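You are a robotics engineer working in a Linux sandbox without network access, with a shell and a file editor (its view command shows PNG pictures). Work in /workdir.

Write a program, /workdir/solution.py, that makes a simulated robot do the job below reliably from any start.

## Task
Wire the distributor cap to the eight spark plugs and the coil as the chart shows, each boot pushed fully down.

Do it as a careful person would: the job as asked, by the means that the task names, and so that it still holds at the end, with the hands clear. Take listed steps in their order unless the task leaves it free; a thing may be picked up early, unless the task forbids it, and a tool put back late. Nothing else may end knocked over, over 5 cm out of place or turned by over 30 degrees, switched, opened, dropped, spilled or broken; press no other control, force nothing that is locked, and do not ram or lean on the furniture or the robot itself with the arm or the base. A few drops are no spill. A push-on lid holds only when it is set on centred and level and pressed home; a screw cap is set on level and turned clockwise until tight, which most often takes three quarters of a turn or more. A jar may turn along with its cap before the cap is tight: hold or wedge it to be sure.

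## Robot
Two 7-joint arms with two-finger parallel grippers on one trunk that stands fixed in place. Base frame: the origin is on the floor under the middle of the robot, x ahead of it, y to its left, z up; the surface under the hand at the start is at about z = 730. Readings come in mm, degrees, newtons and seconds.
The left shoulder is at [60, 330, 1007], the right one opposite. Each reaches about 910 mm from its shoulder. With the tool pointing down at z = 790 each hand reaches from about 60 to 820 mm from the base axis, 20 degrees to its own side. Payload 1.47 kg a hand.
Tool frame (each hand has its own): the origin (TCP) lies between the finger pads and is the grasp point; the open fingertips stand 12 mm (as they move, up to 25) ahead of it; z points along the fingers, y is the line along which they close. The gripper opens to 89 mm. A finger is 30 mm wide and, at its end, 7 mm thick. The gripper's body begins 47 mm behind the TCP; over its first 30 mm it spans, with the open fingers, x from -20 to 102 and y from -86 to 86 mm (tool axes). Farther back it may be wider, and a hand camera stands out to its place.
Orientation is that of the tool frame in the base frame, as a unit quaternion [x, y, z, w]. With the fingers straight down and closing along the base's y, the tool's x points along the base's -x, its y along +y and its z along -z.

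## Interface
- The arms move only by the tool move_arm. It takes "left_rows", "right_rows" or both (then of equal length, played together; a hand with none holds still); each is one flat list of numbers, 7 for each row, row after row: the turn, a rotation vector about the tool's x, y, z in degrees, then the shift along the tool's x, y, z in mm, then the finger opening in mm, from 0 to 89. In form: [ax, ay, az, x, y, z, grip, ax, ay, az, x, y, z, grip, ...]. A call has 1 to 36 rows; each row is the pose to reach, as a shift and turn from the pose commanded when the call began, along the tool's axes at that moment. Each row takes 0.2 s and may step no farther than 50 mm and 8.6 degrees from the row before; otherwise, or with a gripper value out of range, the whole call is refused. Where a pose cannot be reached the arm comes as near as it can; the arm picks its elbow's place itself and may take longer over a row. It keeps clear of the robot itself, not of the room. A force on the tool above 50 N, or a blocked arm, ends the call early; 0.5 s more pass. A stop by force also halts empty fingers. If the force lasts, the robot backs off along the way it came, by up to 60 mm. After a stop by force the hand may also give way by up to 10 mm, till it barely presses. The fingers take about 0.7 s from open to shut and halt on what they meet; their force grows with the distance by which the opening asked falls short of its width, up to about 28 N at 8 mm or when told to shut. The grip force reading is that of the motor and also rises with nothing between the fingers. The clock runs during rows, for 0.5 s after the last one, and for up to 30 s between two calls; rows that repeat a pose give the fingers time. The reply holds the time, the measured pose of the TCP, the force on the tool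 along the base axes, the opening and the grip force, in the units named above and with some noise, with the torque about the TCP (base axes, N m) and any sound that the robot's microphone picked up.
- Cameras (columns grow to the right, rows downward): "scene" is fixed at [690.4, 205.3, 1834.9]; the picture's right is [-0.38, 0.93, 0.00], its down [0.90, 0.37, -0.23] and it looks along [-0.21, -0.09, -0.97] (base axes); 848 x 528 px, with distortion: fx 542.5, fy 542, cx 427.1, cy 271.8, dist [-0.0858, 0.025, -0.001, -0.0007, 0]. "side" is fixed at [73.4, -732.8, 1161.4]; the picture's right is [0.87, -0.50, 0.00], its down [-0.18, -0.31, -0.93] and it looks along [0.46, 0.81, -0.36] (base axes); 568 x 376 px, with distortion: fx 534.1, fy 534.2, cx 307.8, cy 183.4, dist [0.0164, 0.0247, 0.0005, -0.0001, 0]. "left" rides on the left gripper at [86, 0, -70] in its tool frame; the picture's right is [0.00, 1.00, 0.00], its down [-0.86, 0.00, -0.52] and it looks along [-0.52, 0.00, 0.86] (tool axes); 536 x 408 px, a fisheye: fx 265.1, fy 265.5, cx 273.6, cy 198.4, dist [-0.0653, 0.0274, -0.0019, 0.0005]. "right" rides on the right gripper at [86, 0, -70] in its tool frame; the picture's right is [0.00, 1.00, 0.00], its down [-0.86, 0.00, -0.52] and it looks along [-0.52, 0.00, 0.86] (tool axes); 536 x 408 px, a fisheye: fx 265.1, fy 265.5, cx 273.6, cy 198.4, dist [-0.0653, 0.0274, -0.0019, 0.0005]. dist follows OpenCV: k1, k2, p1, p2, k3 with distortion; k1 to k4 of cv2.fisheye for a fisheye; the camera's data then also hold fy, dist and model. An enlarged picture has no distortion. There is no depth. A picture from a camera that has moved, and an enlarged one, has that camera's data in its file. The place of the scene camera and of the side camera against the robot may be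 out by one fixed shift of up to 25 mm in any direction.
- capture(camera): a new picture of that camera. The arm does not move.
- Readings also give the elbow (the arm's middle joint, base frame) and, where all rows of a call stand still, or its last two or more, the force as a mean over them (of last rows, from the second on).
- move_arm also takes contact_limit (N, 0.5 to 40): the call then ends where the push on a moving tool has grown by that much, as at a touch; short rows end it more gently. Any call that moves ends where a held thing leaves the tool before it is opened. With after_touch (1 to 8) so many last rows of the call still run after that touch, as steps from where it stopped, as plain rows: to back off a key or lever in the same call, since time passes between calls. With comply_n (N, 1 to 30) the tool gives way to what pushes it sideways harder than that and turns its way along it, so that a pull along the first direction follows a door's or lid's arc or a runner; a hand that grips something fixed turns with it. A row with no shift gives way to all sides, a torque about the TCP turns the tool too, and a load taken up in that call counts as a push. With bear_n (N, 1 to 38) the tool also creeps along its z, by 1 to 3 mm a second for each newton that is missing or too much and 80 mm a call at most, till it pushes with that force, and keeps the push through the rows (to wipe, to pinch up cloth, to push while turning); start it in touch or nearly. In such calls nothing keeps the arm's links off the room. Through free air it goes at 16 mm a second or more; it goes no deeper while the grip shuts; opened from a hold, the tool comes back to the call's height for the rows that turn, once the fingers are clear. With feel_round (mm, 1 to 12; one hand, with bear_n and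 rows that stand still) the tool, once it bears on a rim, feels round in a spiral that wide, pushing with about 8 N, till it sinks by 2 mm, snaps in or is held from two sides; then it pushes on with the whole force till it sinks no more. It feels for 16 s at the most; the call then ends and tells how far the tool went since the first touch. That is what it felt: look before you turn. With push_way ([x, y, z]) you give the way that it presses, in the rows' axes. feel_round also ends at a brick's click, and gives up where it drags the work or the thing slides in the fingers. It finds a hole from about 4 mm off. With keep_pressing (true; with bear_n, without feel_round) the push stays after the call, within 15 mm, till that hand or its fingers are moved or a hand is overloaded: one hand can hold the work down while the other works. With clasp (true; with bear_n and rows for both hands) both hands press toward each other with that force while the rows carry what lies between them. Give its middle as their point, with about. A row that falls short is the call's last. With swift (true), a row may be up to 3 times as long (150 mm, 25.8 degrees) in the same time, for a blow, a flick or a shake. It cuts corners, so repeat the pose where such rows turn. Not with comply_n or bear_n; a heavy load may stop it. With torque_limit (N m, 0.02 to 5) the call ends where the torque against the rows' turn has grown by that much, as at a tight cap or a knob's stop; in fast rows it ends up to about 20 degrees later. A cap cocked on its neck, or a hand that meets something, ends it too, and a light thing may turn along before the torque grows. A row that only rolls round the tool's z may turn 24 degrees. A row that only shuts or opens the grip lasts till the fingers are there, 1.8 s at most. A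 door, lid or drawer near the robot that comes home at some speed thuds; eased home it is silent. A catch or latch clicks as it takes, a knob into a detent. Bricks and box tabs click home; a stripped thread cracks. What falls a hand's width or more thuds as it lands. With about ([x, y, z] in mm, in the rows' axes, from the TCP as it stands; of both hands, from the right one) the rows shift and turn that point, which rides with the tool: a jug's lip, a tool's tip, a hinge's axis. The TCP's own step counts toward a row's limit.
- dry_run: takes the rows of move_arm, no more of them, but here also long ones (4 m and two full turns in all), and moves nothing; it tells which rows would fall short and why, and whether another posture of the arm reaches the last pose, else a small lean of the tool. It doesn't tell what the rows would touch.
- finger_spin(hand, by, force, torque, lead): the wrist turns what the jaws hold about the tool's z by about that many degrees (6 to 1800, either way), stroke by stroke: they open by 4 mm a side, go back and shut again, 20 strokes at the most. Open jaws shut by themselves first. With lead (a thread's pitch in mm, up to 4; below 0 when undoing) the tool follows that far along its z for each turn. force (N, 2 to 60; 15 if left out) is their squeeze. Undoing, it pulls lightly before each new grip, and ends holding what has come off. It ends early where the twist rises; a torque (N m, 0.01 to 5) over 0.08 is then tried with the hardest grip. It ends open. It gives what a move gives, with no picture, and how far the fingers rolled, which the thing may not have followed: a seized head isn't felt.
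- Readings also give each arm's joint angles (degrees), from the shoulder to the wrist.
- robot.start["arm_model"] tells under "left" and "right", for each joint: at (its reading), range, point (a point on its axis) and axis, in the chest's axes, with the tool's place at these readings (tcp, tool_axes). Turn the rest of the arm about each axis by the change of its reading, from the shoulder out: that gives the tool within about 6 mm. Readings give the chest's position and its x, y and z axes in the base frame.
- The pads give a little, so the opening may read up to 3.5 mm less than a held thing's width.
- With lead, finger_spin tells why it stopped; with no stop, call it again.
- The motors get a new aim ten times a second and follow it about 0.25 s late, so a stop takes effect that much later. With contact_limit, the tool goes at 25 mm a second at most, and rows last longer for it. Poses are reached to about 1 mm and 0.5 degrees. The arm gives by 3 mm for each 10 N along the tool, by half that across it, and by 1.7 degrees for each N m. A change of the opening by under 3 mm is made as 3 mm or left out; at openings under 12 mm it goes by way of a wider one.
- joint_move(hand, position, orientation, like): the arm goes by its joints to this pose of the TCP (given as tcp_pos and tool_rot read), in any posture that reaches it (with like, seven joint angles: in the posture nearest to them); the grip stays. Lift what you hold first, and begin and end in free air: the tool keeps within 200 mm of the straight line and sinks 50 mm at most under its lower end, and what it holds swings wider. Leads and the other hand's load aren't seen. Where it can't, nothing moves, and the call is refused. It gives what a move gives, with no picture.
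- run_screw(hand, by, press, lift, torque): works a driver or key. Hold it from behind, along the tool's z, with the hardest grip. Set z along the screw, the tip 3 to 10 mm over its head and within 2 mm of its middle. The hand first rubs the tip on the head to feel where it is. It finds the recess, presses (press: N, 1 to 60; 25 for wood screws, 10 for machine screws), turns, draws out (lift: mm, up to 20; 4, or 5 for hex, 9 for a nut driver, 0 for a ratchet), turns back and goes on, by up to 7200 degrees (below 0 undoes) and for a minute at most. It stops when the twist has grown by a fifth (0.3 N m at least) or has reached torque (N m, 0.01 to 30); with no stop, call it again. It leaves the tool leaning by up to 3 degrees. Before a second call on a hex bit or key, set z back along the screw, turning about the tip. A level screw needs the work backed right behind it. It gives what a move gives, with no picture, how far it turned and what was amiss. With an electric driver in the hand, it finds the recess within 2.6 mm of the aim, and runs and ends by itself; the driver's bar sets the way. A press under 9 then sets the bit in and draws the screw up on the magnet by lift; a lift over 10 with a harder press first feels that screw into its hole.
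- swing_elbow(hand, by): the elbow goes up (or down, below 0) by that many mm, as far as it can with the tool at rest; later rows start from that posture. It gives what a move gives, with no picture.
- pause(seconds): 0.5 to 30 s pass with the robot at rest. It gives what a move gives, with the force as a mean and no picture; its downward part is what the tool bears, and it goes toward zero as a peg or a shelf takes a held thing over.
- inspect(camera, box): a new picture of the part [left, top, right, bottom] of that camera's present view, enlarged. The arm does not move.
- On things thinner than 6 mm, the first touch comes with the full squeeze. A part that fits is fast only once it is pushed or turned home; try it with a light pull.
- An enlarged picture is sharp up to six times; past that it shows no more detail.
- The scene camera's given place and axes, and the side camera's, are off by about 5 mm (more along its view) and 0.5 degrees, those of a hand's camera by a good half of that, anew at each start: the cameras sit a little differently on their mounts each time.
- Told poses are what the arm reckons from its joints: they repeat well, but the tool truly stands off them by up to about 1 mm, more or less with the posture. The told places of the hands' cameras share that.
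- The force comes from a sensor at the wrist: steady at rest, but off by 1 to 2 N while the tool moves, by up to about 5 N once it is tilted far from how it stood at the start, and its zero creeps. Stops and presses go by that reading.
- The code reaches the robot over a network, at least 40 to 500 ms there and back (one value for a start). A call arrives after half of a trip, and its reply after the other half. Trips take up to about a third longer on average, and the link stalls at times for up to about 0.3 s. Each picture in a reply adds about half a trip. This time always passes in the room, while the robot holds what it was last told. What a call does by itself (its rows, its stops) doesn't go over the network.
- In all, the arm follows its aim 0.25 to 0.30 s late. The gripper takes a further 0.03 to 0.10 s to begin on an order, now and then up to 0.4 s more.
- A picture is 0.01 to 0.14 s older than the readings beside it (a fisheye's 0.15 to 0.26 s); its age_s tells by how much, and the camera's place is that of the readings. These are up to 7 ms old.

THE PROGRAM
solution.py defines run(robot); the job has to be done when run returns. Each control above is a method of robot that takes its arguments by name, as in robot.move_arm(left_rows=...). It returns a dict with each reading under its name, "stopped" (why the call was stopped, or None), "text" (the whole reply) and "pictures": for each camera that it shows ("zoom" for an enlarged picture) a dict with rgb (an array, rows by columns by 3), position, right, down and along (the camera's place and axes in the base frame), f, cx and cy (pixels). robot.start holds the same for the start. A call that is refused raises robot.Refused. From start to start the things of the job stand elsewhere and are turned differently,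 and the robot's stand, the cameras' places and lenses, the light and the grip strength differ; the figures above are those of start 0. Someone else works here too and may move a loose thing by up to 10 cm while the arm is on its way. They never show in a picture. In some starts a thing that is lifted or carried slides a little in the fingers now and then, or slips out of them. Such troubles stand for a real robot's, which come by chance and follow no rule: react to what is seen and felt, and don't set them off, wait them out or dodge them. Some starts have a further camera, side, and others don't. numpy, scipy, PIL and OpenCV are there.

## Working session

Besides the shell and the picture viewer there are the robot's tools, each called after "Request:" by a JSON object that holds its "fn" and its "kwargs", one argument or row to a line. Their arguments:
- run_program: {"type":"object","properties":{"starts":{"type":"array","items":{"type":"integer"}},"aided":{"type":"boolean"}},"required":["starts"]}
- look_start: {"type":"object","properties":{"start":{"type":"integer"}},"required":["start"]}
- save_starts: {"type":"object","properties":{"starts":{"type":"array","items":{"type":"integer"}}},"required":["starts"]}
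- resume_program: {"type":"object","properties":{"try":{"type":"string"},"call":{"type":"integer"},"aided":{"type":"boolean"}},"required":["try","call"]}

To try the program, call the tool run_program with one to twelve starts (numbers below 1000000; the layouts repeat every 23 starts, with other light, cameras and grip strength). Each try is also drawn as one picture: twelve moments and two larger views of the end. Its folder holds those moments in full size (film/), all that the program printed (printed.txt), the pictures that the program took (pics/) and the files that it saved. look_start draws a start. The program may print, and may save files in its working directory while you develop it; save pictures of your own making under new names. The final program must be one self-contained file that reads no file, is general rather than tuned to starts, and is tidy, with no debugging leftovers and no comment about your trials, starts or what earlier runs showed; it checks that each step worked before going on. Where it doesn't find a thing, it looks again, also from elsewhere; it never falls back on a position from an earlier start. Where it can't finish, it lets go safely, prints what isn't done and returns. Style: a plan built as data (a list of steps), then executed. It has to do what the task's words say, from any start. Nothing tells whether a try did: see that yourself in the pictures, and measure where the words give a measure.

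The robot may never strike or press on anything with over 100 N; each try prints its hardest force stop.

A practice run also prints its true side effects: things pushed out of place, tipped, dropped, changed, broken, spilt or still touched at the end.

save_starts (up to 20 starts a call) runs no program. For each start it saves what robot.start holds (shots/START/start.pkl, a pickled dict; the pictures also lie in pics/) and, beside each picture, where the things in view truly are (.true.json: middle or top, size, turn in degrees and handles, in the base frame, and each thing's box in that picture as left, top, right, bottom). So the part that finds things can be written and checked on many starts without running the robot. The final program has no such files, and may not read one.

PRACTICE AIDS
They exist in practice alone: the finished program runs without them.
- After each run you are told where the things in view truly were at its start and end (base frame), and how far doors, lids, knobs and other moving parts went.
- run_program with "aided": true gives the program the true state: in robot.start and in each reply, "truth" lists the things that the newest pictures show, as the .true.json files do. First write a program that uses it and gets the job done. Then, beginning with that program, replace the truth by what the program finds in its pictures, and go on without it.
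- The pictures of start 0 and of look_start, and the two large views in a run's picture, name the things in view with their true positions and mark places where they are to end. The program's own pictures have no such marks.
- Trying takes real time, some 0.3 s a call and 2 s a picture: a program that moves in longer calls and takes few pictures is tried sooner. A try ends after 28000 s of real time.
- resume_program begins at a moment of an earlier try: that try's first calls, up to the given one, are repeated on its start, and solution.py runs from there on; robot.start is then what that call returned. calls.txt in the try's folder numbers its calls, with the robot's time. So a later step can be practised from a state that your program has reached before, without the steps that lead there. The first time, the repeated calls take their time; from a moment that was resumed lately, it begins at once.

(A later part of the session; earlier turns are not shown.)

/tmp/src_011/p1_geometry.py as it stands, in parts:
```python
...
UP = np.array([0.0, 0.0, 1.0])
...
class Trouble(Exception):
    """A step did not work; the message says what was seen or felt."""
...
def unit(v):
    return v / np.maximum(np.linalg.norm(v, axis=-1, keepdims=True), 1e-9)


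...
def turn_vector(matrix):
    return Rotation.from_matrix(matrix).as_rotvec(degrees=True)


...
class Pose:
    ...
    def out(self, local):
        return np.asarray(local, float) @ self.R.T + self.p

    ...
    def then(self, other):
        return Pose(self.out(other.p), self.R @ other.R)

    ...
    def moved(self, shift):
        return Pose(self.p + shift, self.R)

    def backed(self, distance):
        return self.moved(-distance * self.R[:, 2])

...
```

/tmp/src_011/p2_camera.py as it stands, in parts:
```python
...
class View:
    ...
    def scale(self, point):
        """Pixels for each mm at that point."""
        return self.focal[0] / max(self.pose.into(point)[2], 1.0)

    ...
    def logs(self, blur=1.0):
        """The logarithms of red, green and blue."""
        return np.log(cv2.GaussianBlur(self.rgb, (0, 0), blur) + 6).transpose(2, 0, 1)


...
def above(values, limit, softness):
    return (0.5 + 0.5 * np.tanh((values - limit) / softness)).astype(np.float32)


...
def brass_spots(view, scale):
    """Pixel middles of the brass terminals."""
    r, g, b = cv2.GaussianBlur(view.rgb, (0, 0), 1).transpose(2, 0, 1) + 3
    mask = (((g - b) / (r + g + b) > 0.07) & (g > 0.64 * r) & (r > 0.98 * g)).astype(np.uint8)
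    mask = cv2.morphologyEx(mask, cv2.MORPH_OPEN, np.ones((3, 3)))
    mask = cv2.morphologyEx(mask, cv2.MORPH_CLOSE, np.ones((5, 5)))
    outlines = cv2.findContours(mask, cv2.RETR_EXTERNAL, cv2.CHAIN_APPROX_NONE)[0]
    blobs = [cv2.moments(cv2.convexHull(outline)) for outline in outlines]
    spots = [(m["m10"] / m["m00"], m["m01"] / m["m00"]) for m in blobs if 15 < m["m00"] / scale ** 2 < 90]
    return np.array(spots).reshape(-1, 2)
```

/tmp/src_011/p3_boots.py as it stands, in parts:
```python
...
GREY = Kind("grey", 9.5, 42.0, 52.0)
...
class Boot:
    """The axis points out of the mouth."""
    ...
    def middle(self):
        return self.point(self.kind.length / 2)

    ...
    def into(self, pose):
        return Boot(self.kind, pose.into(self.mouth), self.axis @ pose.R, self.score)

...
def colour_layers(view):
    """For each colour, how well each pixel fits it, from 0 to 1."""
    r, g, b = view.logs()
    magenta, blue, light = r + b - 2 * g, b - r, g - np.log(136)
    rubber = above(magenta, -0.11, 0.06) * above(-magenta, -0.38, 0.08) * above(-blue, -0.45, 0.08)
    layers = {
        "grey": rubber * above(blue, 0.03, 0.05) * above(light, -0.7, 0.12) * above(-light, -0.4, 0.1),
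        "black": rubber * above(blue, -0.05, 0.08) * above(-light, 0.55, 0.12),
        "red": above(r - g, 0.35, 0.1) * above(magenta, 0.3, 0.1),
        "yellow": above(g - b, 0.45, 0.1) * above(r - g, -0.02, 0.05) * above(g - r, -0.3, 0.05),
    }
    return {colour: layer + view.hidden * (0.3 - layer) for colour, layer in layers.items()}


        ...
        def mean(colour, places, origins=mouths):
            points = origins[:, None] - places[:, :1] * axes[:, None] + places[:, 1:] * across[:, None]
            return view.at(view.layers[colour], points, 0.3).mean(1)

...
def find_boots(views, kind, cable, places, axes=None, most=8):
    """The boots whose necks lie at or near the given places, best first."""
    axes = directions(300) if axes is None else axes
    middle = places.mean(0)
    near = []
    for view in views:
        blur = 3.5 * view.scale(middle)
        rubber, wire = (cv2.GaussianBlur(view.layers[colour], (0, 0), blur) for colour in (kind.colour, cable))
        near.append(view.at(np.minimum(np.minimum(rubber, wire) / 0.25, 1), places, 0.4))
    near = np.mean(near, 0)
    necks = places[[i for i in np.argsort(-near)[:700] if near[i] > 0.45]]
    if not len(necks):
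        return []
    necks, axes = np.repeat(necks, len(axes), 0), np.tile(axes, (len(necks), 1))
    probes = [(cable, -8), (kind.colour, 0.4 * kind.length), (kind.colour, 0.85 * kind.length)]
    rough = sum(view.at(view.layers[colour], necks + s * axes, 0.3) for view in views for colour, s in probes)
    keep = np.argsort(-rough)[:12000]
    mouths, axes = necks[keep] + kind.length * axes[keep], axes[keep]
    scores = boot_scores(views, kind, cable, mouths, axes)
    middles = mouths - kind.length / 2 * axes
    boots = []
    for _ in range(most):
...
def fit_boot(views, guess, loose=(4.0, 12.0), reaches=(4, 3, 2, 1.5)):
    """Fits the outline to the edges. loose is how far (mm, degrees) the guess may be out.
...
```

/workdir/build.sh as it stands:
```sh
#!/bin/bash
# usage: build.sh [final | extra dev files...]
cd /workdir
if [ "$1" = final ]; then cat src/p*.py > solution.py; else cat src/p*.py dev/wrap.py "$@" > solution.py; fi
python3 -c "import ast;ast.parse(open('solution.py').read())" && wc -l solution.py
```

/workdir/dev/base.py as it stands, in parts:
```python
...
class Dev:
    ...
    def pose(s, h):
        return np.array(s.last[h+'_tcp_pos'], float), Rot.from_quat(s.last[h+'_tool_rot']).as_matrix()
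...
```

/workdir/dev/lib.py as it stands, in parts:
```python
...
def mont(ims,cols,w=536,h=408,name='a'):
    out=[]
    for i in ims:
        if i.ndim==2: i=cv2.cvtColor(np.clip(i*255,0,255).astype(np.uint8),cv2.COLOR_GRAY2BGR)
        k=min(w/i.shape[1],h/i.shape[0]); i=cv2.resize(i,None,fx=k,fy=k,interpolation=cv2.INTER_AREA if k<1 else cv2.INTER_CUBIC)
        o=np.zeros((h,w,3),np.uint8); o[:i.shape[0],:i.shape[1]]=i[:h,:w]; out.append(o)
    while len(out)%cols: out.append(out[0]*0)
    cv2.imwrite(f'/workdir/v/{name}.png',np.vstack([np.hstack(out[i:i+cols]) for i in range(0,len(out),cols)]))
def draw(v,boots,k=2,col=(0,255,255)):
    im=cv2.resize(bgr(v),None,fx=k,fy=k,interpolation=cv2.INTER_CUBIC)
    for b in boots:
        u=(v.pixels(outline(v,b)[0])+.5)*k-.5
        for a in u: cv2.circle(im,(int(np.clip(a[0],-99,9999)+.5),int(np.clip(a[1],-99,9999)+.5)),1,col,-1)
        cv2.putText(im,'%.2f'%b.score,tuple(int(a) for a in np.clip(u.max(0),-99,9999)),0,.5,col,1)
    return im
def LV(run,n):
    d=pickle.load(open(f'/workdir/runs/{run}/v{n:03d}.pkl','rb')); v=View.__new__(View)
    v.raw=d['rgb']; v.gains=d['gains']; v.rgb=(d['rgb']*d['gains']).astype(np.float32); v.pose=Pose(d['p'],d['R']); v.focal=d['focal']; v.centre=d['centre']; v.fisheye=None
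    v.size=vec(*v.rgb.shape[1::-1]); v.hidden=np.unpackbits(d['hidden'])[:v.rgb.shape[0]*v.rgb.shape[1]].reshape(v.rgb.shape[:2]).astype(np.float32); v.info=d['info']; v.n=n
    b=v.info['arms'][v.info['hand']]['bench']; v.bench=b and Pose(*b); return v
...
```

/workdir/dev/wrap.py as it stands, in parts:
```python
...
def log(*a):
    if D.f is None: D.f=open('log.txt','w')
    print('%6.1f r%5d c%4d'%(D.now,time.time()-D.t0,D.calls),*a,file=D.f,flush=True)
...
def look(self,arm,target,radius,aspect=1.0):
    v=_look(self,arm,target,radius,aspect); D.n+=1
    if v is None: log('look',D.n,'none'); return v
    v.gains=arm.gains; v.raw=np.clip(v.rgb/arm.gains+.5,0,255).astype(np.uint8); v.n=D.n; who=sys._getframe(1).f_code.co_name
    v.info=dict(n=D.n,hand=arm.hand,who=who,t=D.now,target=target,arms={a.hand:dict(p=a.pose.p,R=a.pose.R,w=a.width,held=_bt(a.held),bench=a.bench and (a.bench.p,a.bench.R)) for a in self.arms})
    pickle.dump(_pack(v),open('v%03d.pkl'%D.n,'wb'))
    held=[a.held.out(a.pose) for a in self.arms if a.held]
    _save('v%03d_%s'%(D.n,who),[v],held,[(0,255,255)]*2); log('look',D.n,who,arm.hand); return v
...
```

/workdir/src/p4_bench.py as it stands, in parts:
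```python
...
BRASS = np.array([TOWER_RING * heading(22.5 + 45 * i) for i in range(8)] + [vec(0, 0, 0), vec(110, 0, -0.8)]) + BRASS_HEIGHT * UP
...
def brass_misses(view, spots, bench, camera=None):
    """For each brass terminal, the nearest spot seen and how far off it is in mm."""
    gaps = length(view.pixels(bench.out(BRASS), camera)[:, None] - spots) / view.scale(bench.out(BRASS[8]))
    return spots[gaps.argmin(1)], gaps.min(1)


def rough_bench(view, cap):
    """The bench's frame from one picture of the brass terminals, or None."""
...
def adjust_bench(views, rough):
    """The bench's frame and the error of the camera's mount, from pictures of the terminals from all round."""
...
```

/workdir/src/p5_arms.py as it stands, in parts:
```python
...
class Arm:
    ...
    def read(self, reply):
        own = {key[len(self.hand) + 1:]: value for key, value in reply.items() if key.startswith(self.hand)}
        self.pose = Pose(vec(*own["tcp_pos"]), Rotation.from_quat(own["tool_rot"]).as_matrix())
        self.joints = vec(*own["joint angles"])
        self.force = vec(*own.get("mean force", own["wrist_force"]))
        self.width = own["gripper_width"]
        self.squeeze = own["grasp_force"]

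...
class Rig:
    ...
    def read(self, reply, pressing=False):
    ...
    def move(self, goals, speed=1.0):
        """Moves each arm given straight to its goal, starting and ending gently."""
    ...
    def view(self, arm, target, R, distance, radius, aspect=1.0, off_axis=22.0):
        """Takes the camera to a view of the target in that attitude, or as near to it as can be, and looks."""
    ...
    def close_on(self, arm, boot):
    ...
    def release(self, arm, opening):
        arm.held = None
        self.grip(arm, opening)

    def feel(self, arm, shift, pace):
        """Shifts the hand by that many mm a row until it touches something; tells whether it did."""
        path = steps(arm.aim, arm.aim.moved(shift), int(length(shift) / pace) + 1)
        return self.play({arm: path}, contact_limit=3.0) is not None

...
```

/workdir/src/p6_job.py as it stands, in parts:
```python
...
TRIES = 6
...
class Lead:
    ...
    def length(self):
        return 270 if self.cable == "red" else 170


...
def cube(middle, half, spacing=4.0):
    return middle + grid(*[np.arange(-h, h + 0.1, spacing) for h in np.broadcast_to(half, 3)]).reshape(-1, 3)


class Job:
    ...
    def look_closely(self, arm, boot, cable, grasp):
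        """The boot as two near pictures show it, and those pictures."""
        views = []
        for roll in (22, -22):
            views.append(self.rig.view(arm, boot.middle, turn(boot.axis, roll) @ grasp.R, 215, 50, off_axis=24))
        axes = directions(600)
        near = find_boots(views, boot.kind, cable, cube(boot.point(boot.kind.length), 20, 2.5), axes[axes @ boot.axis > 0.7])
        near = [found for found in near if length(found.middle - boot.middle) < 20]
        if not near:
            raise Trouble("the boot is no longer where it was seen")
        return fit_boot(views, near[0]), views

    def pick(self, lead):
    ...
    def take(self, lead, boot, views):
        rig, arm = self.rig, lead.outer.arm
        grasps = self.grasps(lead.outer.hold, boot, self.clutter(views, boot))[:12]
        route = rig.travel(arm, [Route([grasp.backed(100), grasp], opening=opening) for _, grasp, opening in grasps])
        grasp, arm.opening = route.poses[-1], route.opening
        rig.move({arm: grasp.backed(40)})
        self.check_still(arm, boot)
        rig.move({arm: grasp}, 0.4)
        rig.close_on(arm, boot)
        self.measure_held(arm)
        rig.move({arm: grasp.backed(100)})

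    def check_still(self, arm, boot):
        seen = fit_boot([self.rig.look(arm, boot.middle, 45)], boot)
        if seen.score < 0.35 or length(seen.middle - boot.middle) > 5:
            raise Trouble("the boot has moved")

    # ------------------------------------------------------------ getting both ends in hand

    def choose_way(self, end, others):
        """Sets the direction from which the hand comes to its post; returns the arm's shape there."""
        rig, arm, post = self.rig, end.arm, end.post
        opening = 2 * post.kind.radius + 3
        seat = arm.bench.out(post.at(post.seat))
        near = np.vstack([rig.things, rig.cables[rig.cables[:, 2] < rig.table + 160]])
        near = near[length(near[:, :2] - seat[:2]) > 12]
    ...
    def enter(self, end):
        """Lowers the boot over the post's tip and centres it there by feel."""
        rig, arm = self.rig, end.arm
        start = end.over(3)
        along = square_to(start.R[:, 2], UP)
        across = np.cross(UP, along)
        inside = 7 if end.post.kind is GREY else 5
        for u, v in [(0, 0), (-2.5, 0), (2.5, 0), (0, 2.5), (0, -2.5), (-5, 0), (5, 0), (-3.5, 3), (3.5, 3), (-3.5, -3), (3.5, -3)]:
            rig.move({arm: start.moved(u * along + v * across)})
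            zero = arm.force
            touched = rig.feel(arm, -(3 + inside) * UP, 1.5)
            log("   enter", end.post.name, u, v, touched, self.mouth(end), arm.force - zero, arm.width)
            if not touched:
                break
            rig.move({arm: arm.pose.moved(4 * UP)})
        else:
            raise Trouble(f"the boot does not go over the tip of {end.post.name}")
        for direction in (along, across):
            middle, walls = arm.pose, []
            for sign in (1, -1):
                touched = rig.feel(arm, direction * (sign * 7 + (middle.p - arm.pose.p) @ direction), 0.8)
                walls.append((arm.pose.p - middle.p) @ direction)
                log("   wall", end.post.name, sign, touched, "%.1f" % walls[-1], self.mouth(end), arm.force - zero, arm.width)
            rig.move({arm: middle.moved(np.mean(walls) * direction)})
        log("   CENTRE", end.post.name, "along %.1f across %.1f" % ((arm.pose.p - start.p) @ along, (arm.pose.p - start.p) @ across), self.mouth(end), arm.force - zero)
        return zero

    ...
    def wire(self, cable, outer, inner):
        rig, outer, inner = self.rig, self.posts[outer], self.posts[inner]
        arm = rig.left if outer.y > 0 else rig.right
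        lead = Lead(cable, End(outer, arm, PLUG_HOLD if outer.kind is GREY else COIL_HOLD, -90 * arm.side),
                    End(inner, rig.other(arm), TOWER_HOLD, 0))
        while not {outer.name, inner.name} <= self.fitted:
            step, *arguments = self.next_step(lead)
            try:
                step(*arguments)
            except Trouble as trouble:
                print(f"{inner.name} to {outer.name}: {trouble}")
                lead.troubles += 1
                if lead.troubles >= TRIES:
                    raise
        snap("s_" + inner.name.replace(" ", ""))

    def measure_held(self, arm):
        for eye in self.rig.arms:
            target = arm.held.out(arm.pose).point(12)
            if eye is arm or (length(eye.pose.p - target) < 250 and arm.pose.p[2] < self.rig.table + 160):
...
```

```bash
cd /workdir && cat > dev/u3.py <<'EOF'
exec(open('/workdir/dev/lib.py').read())
old=brass_spots
def new(view, scale, lim=0.11):
    r, g, b = view.logs()
    mask = ((g - b - 0.5 * abs(r - g) > lim) & (r - g < 0.45) & (r - g > -0.02)).astype(np.uint8)
    mask = cv2.morphologyEx(mask, cv2.MORPH_OPEN, np.ones((3, 3)))
    mask = cv2.morphologyEx(mask, cv2.MORPH_CLOSE, np.ones((5, 5)))
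    outlines = cv2.findContours(mask, cv2.RETR_EXTERNAL, cv2.CHAIN_APPROX_NONE)[0]
    blobs = [cv2.moments(cv2.convexHull(outline)) for outline in outlines]
    spots = [(m["m10"] / m["m00"], m["m01"] / m["m00"]) for m in blobs if 12 < m["m00"] / scale ** 2 < 100]
    return np.array(spots).reshape(-1, 2)
for run in sorted(glob.glob('/workdir/runs/012_*')):
  run=os.path.basename(run)
  for f in sorted(glob.glob(f'/workdir/runs/{run}/v*_calibrate.jpg')):
    n=int(os.path.basename(f)[1:4])
    try: vs=[LV(run,k) for k in range(n,n+6)]
    except FileNotFoundError: vs=[LV(run,n)]
    for name,fn in (('old',old),('n.11',new),('n.08',lambda v,s:new(v,s,.08)),('n.15',lambda v,s:new(v,s,.15))):
      brass_spots=fn
      rough=rough_bench(vs[0],vs[0].info['target']-96.5*UP)
      if rough is None or len(vs)<2: print(run,n,name,rough and rough.p); continue
      B,E=adjust_bench(vs,rough)
      m=np.array([brass_misses(v,fn(v,v.scale(B.out(BRASS[8]))),B,v.pose.then(E))[1] for v in vs])
      print(run,n,name,B.p,'%.2f'%turn_vector(B.R)[2],E.p,turn_vector(E.R),(m<1.5).sum(1),'rms %.2f'%np.sqrt((m[m<1.5]**2).mean()))
EOF
python3 dev/u3.py; python3 - <<'EOF'
import json,glob
for k in (0,1,19,3,4,5,6,7):
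    t=json.load(open(glob.glob(f'/workdir/shots/{k}/pics/*scene*.true.json')[0])); t=t if isinstance(t,list) else t['things']
    print(k,[(x['name'],x.get('centre') or x.get('top'),x.get('turn')) for x in t if 'cap' in x['name'] or 'coil' in x['name']][:2])
EOF
```

```text
012_start0 3 old [421.98 100.02 731.16] -1.06 [-0.65  0.35 -1.87] [ 0.05 -0.13  0.16] [10  9 10  9 10 10] rms 0.37
012_start0 3 n.11 [421.99 100.   731.18] -1.04 [-0.78  0.35 -1.79] [ 0.05 -0.1   0.13] [10  9 10  9 10 10] rms 0.31
012_start0 3 n.08 [421.99 100.   731.2 ] -1.07 [-0.72  0.33 -1.76] [ 0.05 -0.11  0.15] [10  9 10  9 10 10] rms 0.31
012_start0 3 n.15 [422.   100.02 731.1 ] -1.08 [-0.73  0.37 -1.88] [ 0.06 -0.11  0.15] [10  9 10  9 10 10] rms 0.32
012_start0 10 old [422.24  98.53 729.88] -0.97 [ 0.6  -1.91 -1.01] [-0.11 -0.03 -0.23] [10  9 10  9 10 10] rms 0.37
012_start0 10 n.11 [422.24  98.52 729.95] -0.96 [ 0.57 -1.91 -1.1 ] [-0.12 -0.03 -0.25] [10  9 10  9 10 10] rms 0.33
012_start0 10 n.08 [422.23  98.52 730.03] -0.97 [ 0.6  -1.9  -1.09] [-0.12 -0.04 -0.22] [10  9 10  9 10 10] rms 0.33
012_start0 10 n.15 [422.25  98.52 729.87] -0.99 [ 0.56 -1.98 -1.1 ] [-0.13 -0.02 -0.23] [10  9 10  9 10 10] rms 0.33
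012_start1 6 old [504.69  37.37 729.83] -3.54 [-2.79  1.01 -1.68] [-0.1   0.42  0.69] [10  9 10 10 10 10] rms 0.32
012_start1 6 n.11 [504.67  37.37 729.88] -3.55 [-2.79  0.95 -1.72] [-0.11  0.42  0.68] [10  9 10 10 10 10] rms 0.29
012_start1 6 n.08 [504.68  37.37 729.93] -3.54 [-2.73  0.98 -1.71] [-0.11  0.4   0.67] [10  9 10  9 10 10] rms 0.30
012_start1 6 n.15 [504.68  37.37 729.8 ] -3.57 [-2.78  0.97 -1.62] [-0.1   0.42  0.7 ] [10  9 10 10 10 10] rms 0.29
012_start1 13 old [503.98  37.64 731.48] -3.45 [0.27 0.88 1.07] [-0.23 -0.07  0.09] [10  9 10  9 10 10] rms 0.42
012_start1 13 n.11 [503.98  37.62 731.52] -3.40 [0.23 0.92 1.02] [-0.22 -0.07  0.05] [10  9 10  9 10 10] rms 0.42
012_start1 13 n.08 [503.99  37.62 731.56] -3.39 [0.28 0.85 1.04] [-0.24 -0.07  0.04] [10  9 10  9 10 10] rms 0.43
012_start1 13 n.15 [504.    37.63 731.45] -3.42 [0.22 0.86 1.07] [-0.23 -0.06  0.07] [10  9 10  9 10 10] rms 0.41
012_start19 4 old [527.3   42.68 729.8 ] 13.96 [-2.91  0.56  0.7 ] [ 0.03 -0.11  0.52] [10  9 10  9 10 10] rms 0.55
012_start19 4 n.11 [527.3   42.65 729.81] 13.96 [-2.94  0.47  0.69] [ 0.   -0.1   0.53] [10  9 10  9 10 10] rms 0.55
012_start19 4 n.08 [527.29  42.66 729.86] 13.97 [-2.95  0.49  0.73] [ 0.   -0.1   0.51] [10  9 10  9 10 10] rms 0.56
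012_start19 4 n.15 [527.3   42.65 729.76] 13.96 [-2.97  0.46  0.68] [ 0.   -0.1   0.52] [10  9 10  9 10 10] rms 0.55
012_start19 11 old [528.    43.38 729.94] 15.20 [2.94 1.94 1.94] [-0.36 -0.09 -0.53] [10  9 10  9 10 10] rms 0.53
012_start19 11 n.11 [528.01  43.36 729.96] 15.23 [2.9  1.91 1.88] [-0.36 -0.08 -0.57] [10  9 10  9 10 10] rms 0.53
012_start19 11 n.08 [527.98  43.37 730.04] 15.21 [2.94 1.98 1.95] [-0.35 -0.1  -0.55] [10  9 10  9 10 10] rms 0.53
012_start19 11 n.15 [528.02  43.38 729.91] 15.21 [2.96 1.89 1.97] [-0.37 -0.1  -0.54] [10  9 10  9 10 10] rms 0.53
012_start3 4 old [509.23 -57.88 729.55] -14.17 [-1.7  -1.13 -1.72] [ 0.2   0.17 -0.06] [ 9  9 10  9 10 10] rms 0.31
012_start3 4 n.11 [509.22 -57.92 729.52] -14.17 [-1.67 -1.12 -1.61] [ 0.2   0.16 -0.04] [10  9 10  9 10 10] rms 0.18
012_start3 4 n.08 [509.22 -57.92 729.57] -14.16 [-1.71 -1.19 -1.61] [ 0.18  0.17 -0.06] [10  9 10  9 10 10] rms 0.20
012_start3 4 n.15 [509.23 -57.9  729.46] -14.15 [-1.72 -1.08 -1.69] [ 0.22  0.17 -0.07] [10  9 10  9 10 10] rms 0.22
012_start3 11 old None
012_start3 11 n.11 [509.16 -60.21 730.  ]
012_start3 11 n.08 [509.17 -60.24 730.  ]
012_start3 11 n.15 [509.21 -60.03 730.  ]
012_start4 4 old [480.91  27.04 729.73] 8.19 [-1.13  0.5  -0.12] [ 0.55 -0.31  0.42] [10  9 10  9 10 10] rms 0.64
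012_start4 4 n.11 [480.93  27.06 729.7 ] 8.21 [-1.08  0.63 -0.08] [ 0.58 -0.32  0.4 ] [10  9 10  9 10 10] rms 0.61
012_start4 4 n.08 [480.93  27.06 729.76] 8.21 [-1.1   0.6  -0.09] [ 0.57 -0.32  0.39] [10  9 10  9 10 10] rms 0.61
012_start4 4 n.15 [480.96  27.07 729.62] 8.19 [-1.12  0.63 -0.1 ] [ 0.58 -0.32  0.42] [10  9 10  9 10 10] rms 0.60
012_start4 11 old [480.18  27.29 729.06] 8.60 [ 1.13  1.48 -4.53] [-0.07  0.1  -0.19] [10  9  9 10 10 10] rms 0.25
012_start4 11 n.11 [480.18  27.29 729.04] 8.64 [ 1.04  1.45 -4.53] [-0.07  0.12 -0.22] [10  9 10 10 10 10] rms 0.27
012_start4 11 n.08 [480.18  27.27 729.1 ] 8.63 [ 1.11  1.53 -4.46] [-0.05  0.1  -0.24] [10  9 10  9 10 10] rms 0.26
012_start4 11 n.15 [480.19  27.28 728.96] 8.66 [ 1.06  1.5  -4.52] [-0.06  0.11 -0.24] [10  9 10 10 10 10] rms 0.26
012_start5 6 old [482.72 165.79 730.36] 2.73 [ 0.18 -1.05  3.88] [-0.21  0.34  0.47] [10  9 10  9 10 10] rms 0.38
012_start5 6 n.11 [482.72 165.77 730.37] 2.75 [ 0.2  -1.08  3.96] [-0.21  0.33  0.44] [10  9 10  9 10 10] rms 0.37
012_start5 6 n.08 [482.71 165.78 730.42] 2.72 [ 0.25 -1.09  3.97] [-0.22  0.32  0.46] [10  9 10  9 10 10] rms 0.37
012_start5 6 n.15 [482.71 165.79 730.31] 2.75 [ 0.24 -1.05  3.96] [-0.21  0.32  0.44] [10  9 10  9 10 10] rms 0.37
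012_start5 13 old [482.96 165.78 729.58] 3.27 [ 2.39 -1.15 -1.08] [ 0.01 -0.12 -0.21] [10  9 10 10 10 10] rms 0.35
012_start5 13 n.11 [482.98 165.78 729.59] 3.29 [ 2.41 -1.14 -1.02] [ 0.01 -0.13 -0.21] [10  9 10 10 10 10] rms 0.37
012_start5 13 n.08 [482.96 165.76 729.63] 3.31 [ 2.38 -1.1  -1.05] [ 0.02 -0.12 -0.22] [10  9 10 10 10 10] rms 0.38
012_start5 13 n.15 [482.97 165.77 729.52] 3.32 [ 2.42 -1.2  -1.06] [ 0.   -0.13 -0.25] [10  9 10 10 10 10] rms 0.36
012_start6 7 old [473.61  45.84 729.49] 4.66 [ 3.98 -1.55 -2.21] [-0.39 -0.31  0.11] [10  9 10  9 10 10] rms 0.42
012_start6 7 n.11 [473.61  45.83 729.56] 4.67 [ 3.92 -1.56 -2.22] [-0.4  -0.3   0.09] [10  9 10  9 10 10] rms 0.42
012_start6 7 n.08 [473.62  45.81 729.58] 4.67 [ 3.95 -1.55 -2.14] [-0.39 -0.31  0.1 ] [10  9 10  9 10 10] rms 0.42
012_start6 7 n.15 [473.63  45.85 729.47] 4.64 [ 3.96 -1.54 -2.15] [-0.39 -0.31  0.13] [10  9 10  9 10 10] rms 0.40
012_start6 14 old [474.84  45.91 731.03] 3.90 [-0.05  2.56 -4.92] [0.23 0.01 0.67] [10  9 10  9 10 10] rms 0.37
012_start6 14 n.11 [474.83  45.92 731.04] 3.90 [-0.13  2.6  -4.86] [0.24 0.03 0.64] [10  9 10  9 10 10] rms 0.37
012_start6 14 n.08 [474.83  45.92 731.07] 3.90 [-0.05  2.61 -4.83] [0.24 0.   0.66] [10  9 10  9 10 10] rms 0.37
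012_start6 14 n.15 [474.85  45.92 730.99] 3.86 [-0.06  2.5  -4.82] [0.21 0.01 0.67] [10  9 10  9 10 10] rms 0.36
012_start7 3 old [457.83 106.81 729.79] 8.08 [ 1.21  3.01 -2.81] [-0.63 -0.26 -0.04] [10  9 10  9 10 10] rms 0.29
012_start7 3 n.11 [457.83 106.81 729.77] 8.06 [ 1.28  2.93 -2.75] [-0.65 -0.27 -0.03] [10  9 10  9 10 10] rms 0.27
012_start7 3 n.08 [457.81 106.79 729.81] 8.06 [ 1.35  2.91 -2.7 ] [-0.65 -0.29 -0.03] [10  9 10  9 10 10] rms 0.28
012_start7 3 n.15 [457.82 106.81 729.74] 8.06 [ 1.26  2.98 -2.8 ] [-0.64 -0.27 -0.02] [10  9 10 10 10 10] rms 0.28
012_start7 10 old [457.76 105.98 729.75] 8.06 [ 0.14  3.85 -2.22] [ 0.07  0.04 -0.07] [10  9 10  9 10 10] rms 0.23
012_start7 10 n.11 [457.77 105.99 729.8 ] 8.07 [ 0.11  3.87 -2.29] [ 0.07  0.05 -0.07] [10  9 10  9 10 10] rms 0.22
012_start7 10 n.08 [457.74 105.98 729.85] 8.06 [ 0.14  3.89 -2.25] [ 0.08  0.03 -0.07] [10  9 10  9 10 10] rms 0.23
012_start7 10 n.15 [457.77 105.98 729.75] 8.09 [ 0.12  3.79 -2.26] [ 0.06  0.05 -0.09] [10  9 10  9 10 10] rms 0.20
0 []
1 []
19 []
3 []
4 []
5 []
6 []
7 []
```

```bash
cd /workdir && python3 - <<'EOF'
import re
p='src/p2_camera.py'; s=open(p).read()
s=s.replace('''    r, g, b = cv2.GaussianBlur(view.rgb, (0, 0), 1).transpose(2, 0, 1) + 3
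    mask = (((g - b) / (r + g + b) > 0.07) & (g > 0.64 * r) & (r > 0.98 * g)).astype(np.uint8)
''','''    r, g, b = view.logs()
    mask = ((g - b - 0.5 * abs(r - g) > 0.1) & (r - g < 0.45) & (r - g > -0.02)).astype(np.uint8)
''').replace('15 < m["m00"] / scale ** 2 < 90','12 < m["m00"] / scale ** 2 < 100')
open(p,'w').write(s)
p='src/p3_boots.py'; s=open(p).read()
s=s.replace('''    rubber = above(magenta, -0.11, 0.06) * above(-magenta, -0.38, 0.08) * above(-blue, -0.45, 0.08)
''','''    rubber = above(magenta, -0.11, 0.06) * above(-magenta, -0.38, 0.08)
''').replace('''rubber * above(blue, 0.03, 0.05) * above(light''','''rubber * above(blue, 0.02, 0.05) * above(-blue, -0.25, 0.05) * above(light''').replace('''rubber * above(blue, -0.05, 0.08) * above(-light''','''rubber * above(blue, -0.05, 0.08) * above(-blue, -0.36, 0.08) * above(-light''')
s=s.replace('''    necks = places[[i for i in np.argsort(-near)[:700] if near[i] > 0.45]]
    if not len(necks):
        return []
''','''    necks = places[np.argsort(-near)[:np.sum(near > 0.45)]]
    if not len(necks):
        return []
    necks = necks[np.sort(np.unique(necks // 6, axis=0, return_index=True)[1])[:700]]
''')
open(p,'w').write(s)
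EOF
cat > dev/u4.py <<'EOF'
exec(open('/workdir/dev/lib.py').read())
ims=[]
for run in sorted(glob.glob('/workdir/runs/012_*')):
  run=os.path.basename(run); last=None
  for l in open(f'/workdir/runs/{run}/log.txt'):
    if '> survey' in l: last=[]
    elif last is not None and ' look ' in l:
      last.append(int(l.split(' look ')[1].split()[0]))
      if len(last)==2:
        vs=[LV(run,n) for n in last]; last=None; B=vs[0].bench; t=time.time()
        places=B.out(cube(B.into(vs[0].info['target'])+28*UP,(160,200,30)))
        bs=find_boots(vs,GREY,'red',places,most=12); fs=[fit_boot(vs,b) for b in bs]
        print(run,vs[0].n,'%.1fs'%(time.time()-t),[(f.into(B).middle.round(),round(b.score,2),round(f.score,2)) for b,f in zip(bs,fs)]); ims.append(draw(vs[1],fs,1))
mont(ims,4,480,480)
EOF
python3 dev/u4.py | sed 's/array//g'
```

```text
012_start0 16 0.4s [(([ -73., -354.,   12.]), 0.92, 0.9), (([ -57., -309.,   13.]), 0.92, 0.91), (([-129., -203.,   13.]), 0.91, 0.88), (([-125., -258.,   13.]), 0.91, 0.88)]
012_start1 19 0.4s [(([ -92., -313.,    9.]), 0.93, 0.9), (([-136., -368.,    8.]), 0.9, 0.9), (([-143., -205.,    9.]), 0.87, 0.81), (([-138., -164.,   11.]), 0.86, 0.84), (([-136., -206.,    8.]), 0.55, 0.38)]
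012_start19 17 0.3s [(([ -96., -184.,    9.]), 0.93, 0.91), (([ -18., -287.,    9.]), 0.93, 0.93), (([-153., -247.,    9.]), 0.92, 0.87), (([-111., -367.,    9.]), 0.92, 0.89)]
012_start19 22 0.3s [(([ -18., -286.,    7.]), 0.93, 0.93), (([ -96., -183.,    8.]), 0.93, 0.9), (([-111., -367.,    7.]), 0.92, 0.89), (([-153., -247.,    8.]), 0.92, 0.87)]
012_start4 17 0.4s [(([ -82., -281.,   11.]), 0.89, 0.91), (([ -52., -327.,   11.]), 0.89, 0.92), (([-126., -375.,   10.]), 0.86, 0.89), (([-133., -183.,   13.]), 0.85, 0.79)]
012_start5 19 0.4s [(([ -60., -185.,   11.]), 0.96, 0.91), (([ -44., -254.,   11.]), 0.93, 0.93), (([ -89., -274.,   11.]), 0.92, 0.91), (([ -50., -377.,   11.]), 0.91, 0.93)]
012_start6 20 0.4s [(([ -45., -352.,    9.]), 0.9, 0.93), (([-120., -210.,    9.]), 0.88, 0.88), (([  18., -362.,    8.]), 0.84, 0.89), (([-157., -311.,    9.]), 0.81, 0.84)]
012_start6 22 0.3s [(([ -45., -352.,    8.]), 0.89, 0.94), (([-120., -210.,    8.]), 0.88, 0.9), (([  19., -363.,    8.]), 0.85, 0.88), (([-156., -311.,    9.]), 0.82, 0.83)]
012_start6 24 0.3s [(([ -45., -350.,    9.]), 0.9, 0.89), (([  19., -360.,    9.]), 0.85, 0.89), (([  29., -356.,   13.]), 0.56, 0.32)]
012_start6 26 0.3s [(([ -46., -353.,    9.]), 0.9, 0.94), (([-121., -210.,    9.]), 0.88, 0.9), (([  18., -363.,    9.]), 0.85, 0.87), (([-157., -312.,    9.]), 0.81, 0.84)]
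012_start6 28 0.4s [(([ -45., -352.,    6.]), 0.9, 0.96), (([-121., -209.,    6.]), 0.88, 0.92), (([  19., -363.,    5.]), 0.85, 0.86), (([-157., -311.,    6.]), 0.82, 0.84)]
012_start7 16 0.3s [(([ -57., -305.,   11.]), 0.9, 0.91), (([-129., -268.,   11.]), 0.9, 0.86), (([-146., -224.,   11.]), 0.88, 0.84), (([ -85., -379.,   11.]), 0.88, 0.89)]
012_start7 18 0.4s [(([ -57., -305.,   10.]), 0.89, 0.89), (([-129., -267.,   10.]), 0.89, 0.89), (([ -86., -379.,   11.]), 0.88, 0.9), (([-146., -223.,   10.]), 0.87, 0.81)]
012_start7 20 0.3s [(([ -85., -380.,   11.]), 0.88, 0.85), (([ -56., -305.,   10.]), 0.87, 0.81)]
012_start7 22 0.3s [(([ -57., -305.,   11.]), 0.9, 0.91), (([-129., -267.,   10.]), 0.89, 0.87), (([ -85., -379.,   11.]), 0.88, 0.89), (([-146., -224.,   11.]), 0.87, 0.82)]
012_start7 24 0.3s [(([ -57., -305.,   11.]), 0.9, 0.92), (([-129., -268.,   11.]), 0.89, 0.88), (([ -85., -379.,   11.]), 0.88, 0.89), (([-146., -224.,   11.]), 0.87, 0.85)]
012_start7 26 0.4s [(([ -85., -380.,   11.]), 0.87, 0.86), (([ -56., -305.,   11.]), 0.87, 0.79), (([ -85., -380.,   10.]), 0.42, 0.52), (([ -56., -305.,    7.]), 0.38, 0.48)]
012_start7 28 0.4s [(([ -57., -305.,   10.]), 0.9, 0.91), (([-129., -267.,   10.]), 0.89, 0.89), (([ -86., -379.,   10.]), 0.88, 0.9), (([-146., -223.,   10.]), 0.87, 0.81)]
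012_start7 30 0.3s [(([ -57., -305.,   11.]), 0.9, 0.91), (([-129., -268.,   10.]), 0.89, 0.89), (([ -86., -379.,   11.]), 0.88, 0.89), (([-146., -224.,   10.]), 0.88, 0.83)]
```

View /workdir/v/a.png

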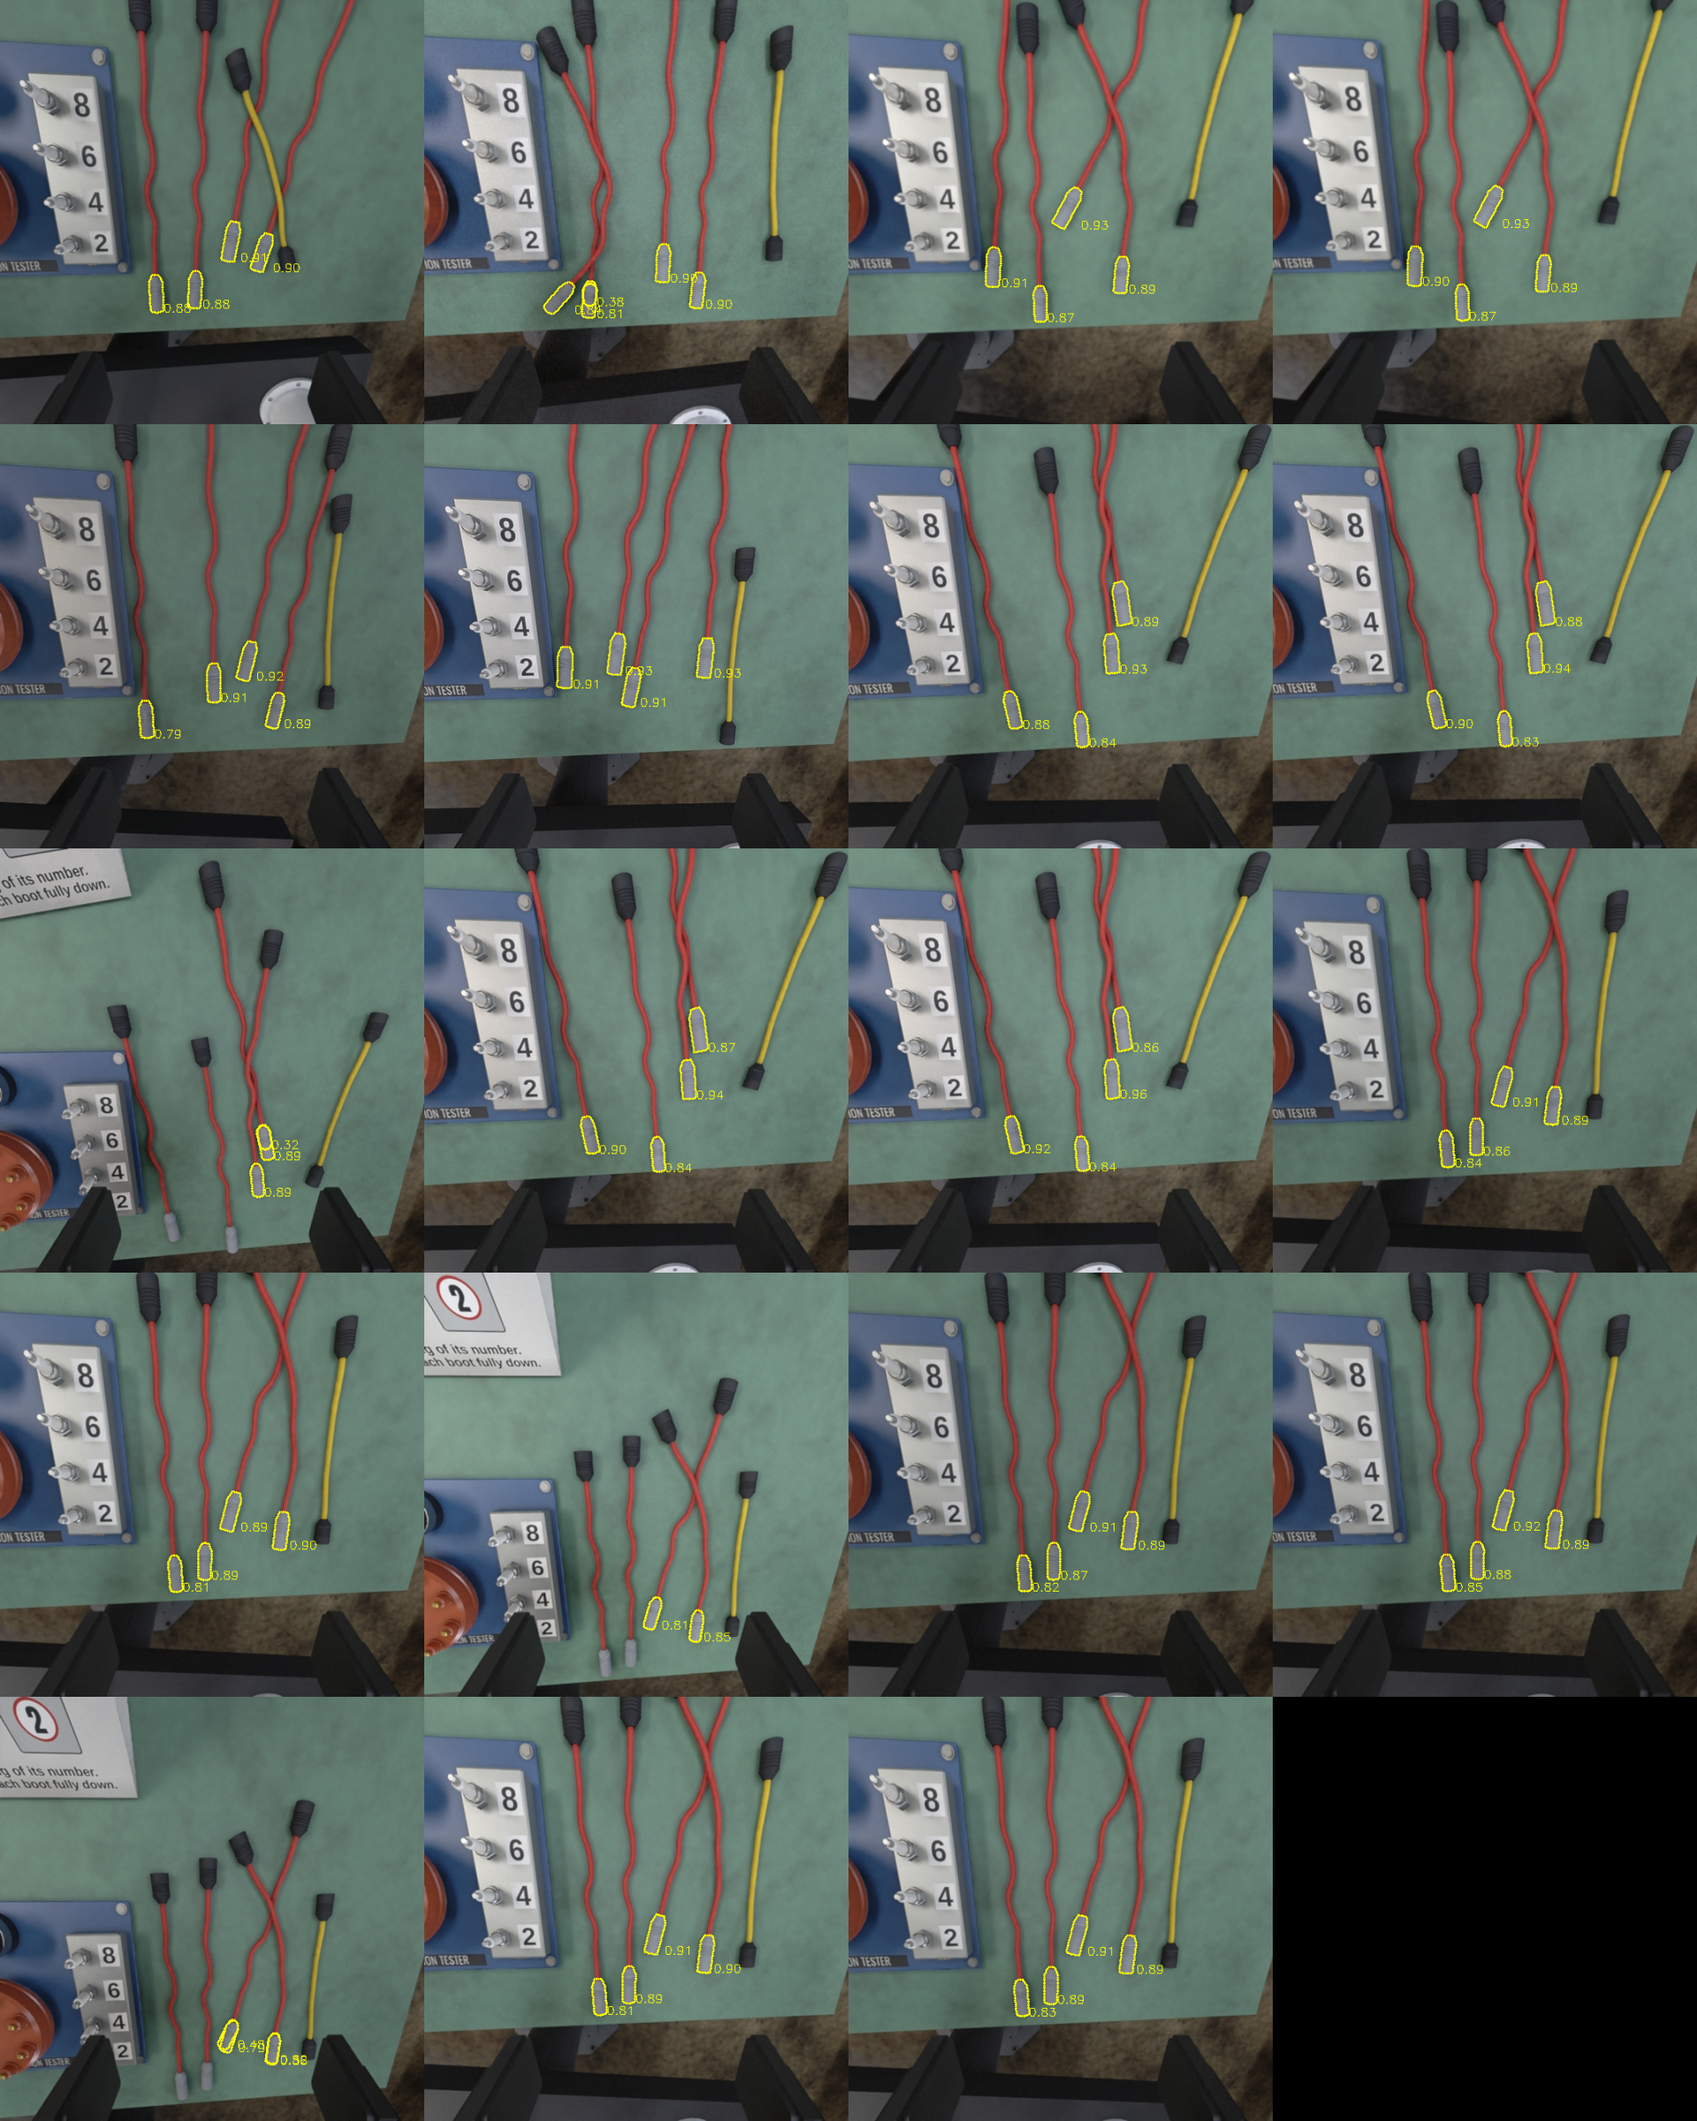

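```bash
cd /workdir && python3 - <<'EOF'
p='src/p6_job.py'; s=open(p).read()
s=s.replace('''        return fit_boot(views, near[0]), views
''','''        boot = fit_boot(views, near[0])
        resting = self.rig.table + boot.kind.radius
        if abs(boot.middle[2] - resting) < 4.5 and abs(boot.axis[2]) < 0.15:
            boot = at_height(views, boot, resting)
        return boot, views
''')
s=s.replace('''        self.check_still(arm, boot)
        rig.move({arm: grasp}, 0.4)
        rig.close_on(arm, boot)
''','''        near = [rig.look(arm, boot.middle, 45)]
        seen = at_height(near, fit_boot(near, boot), boot.middle[2])
        if seen.score < 0.35 or length(seen.middle - boot.middle) > 6:
            raise Trouble("the boot has moved")
        grasp = grasp.moved(seen.middle - boot.middle)
        rig.move({arm: grasp}, 0.4)
        rig.close_on(arm, Boot(boot.kind, boot.mouth + seen.middle - boot.middle, boot.axis))
''')
a=s.index('    def check_still'); b=s.index('    # ------------------------------------------------------------ getting both ends')
s=s[:a]+s[b:]
s=s.replace('inside = 7 if end.post.kind is GREY else 5','inside = 7 if end.post.kind is GREY else 3.5')
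s=s.replace('''            middle, walls = arm.pose, []
            for sign in (1, -1):
                touched = rig.feel(arm, direction * (sign * 7 + (middle.p - arm.pose.p) @ direction), 0.8)
                walls.append((arm.pose.p - middle.p) @ direction)
''','''            middle, walls = arm.pose, []
            for sign in (1, -1):
                touched = rig.feel(arm, direction * (sign * 8 + (middle.p - arm.pose.p) @ direction), 0.8)
                walls.append((arm.pose.p - middle.p) @ direction)
''')
s=s.replace('''                if lead.troubles >= TRIES:
                    raise
''','''                if lead.troubles >= TRIES:
                    for arm in rig.arms:
                        if arm.held:
                            rig.release(arm, 40)
                            rig.move({arm: arm.pose.backed(70)})
                    return
''')
open(p,'w').write(s)
p='src/p3_boots.py'; s=open(p).read()
s+='''

def at_height(views, boot, height):
    """The boot moved along the line of sight, where pictures tell least, until its middle is at that height."""
    sight = sum(unit(boot.middle - view.pose.p) for view in views)
    return Boot(boot.kind, boot.mouth + sight * (height - boot.middle[2]) / sight[2], boot.axis, boot.score)
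'''
open(p,'w').write(s)
EOF
./build.sh
```

```text
1488 solution.py
```

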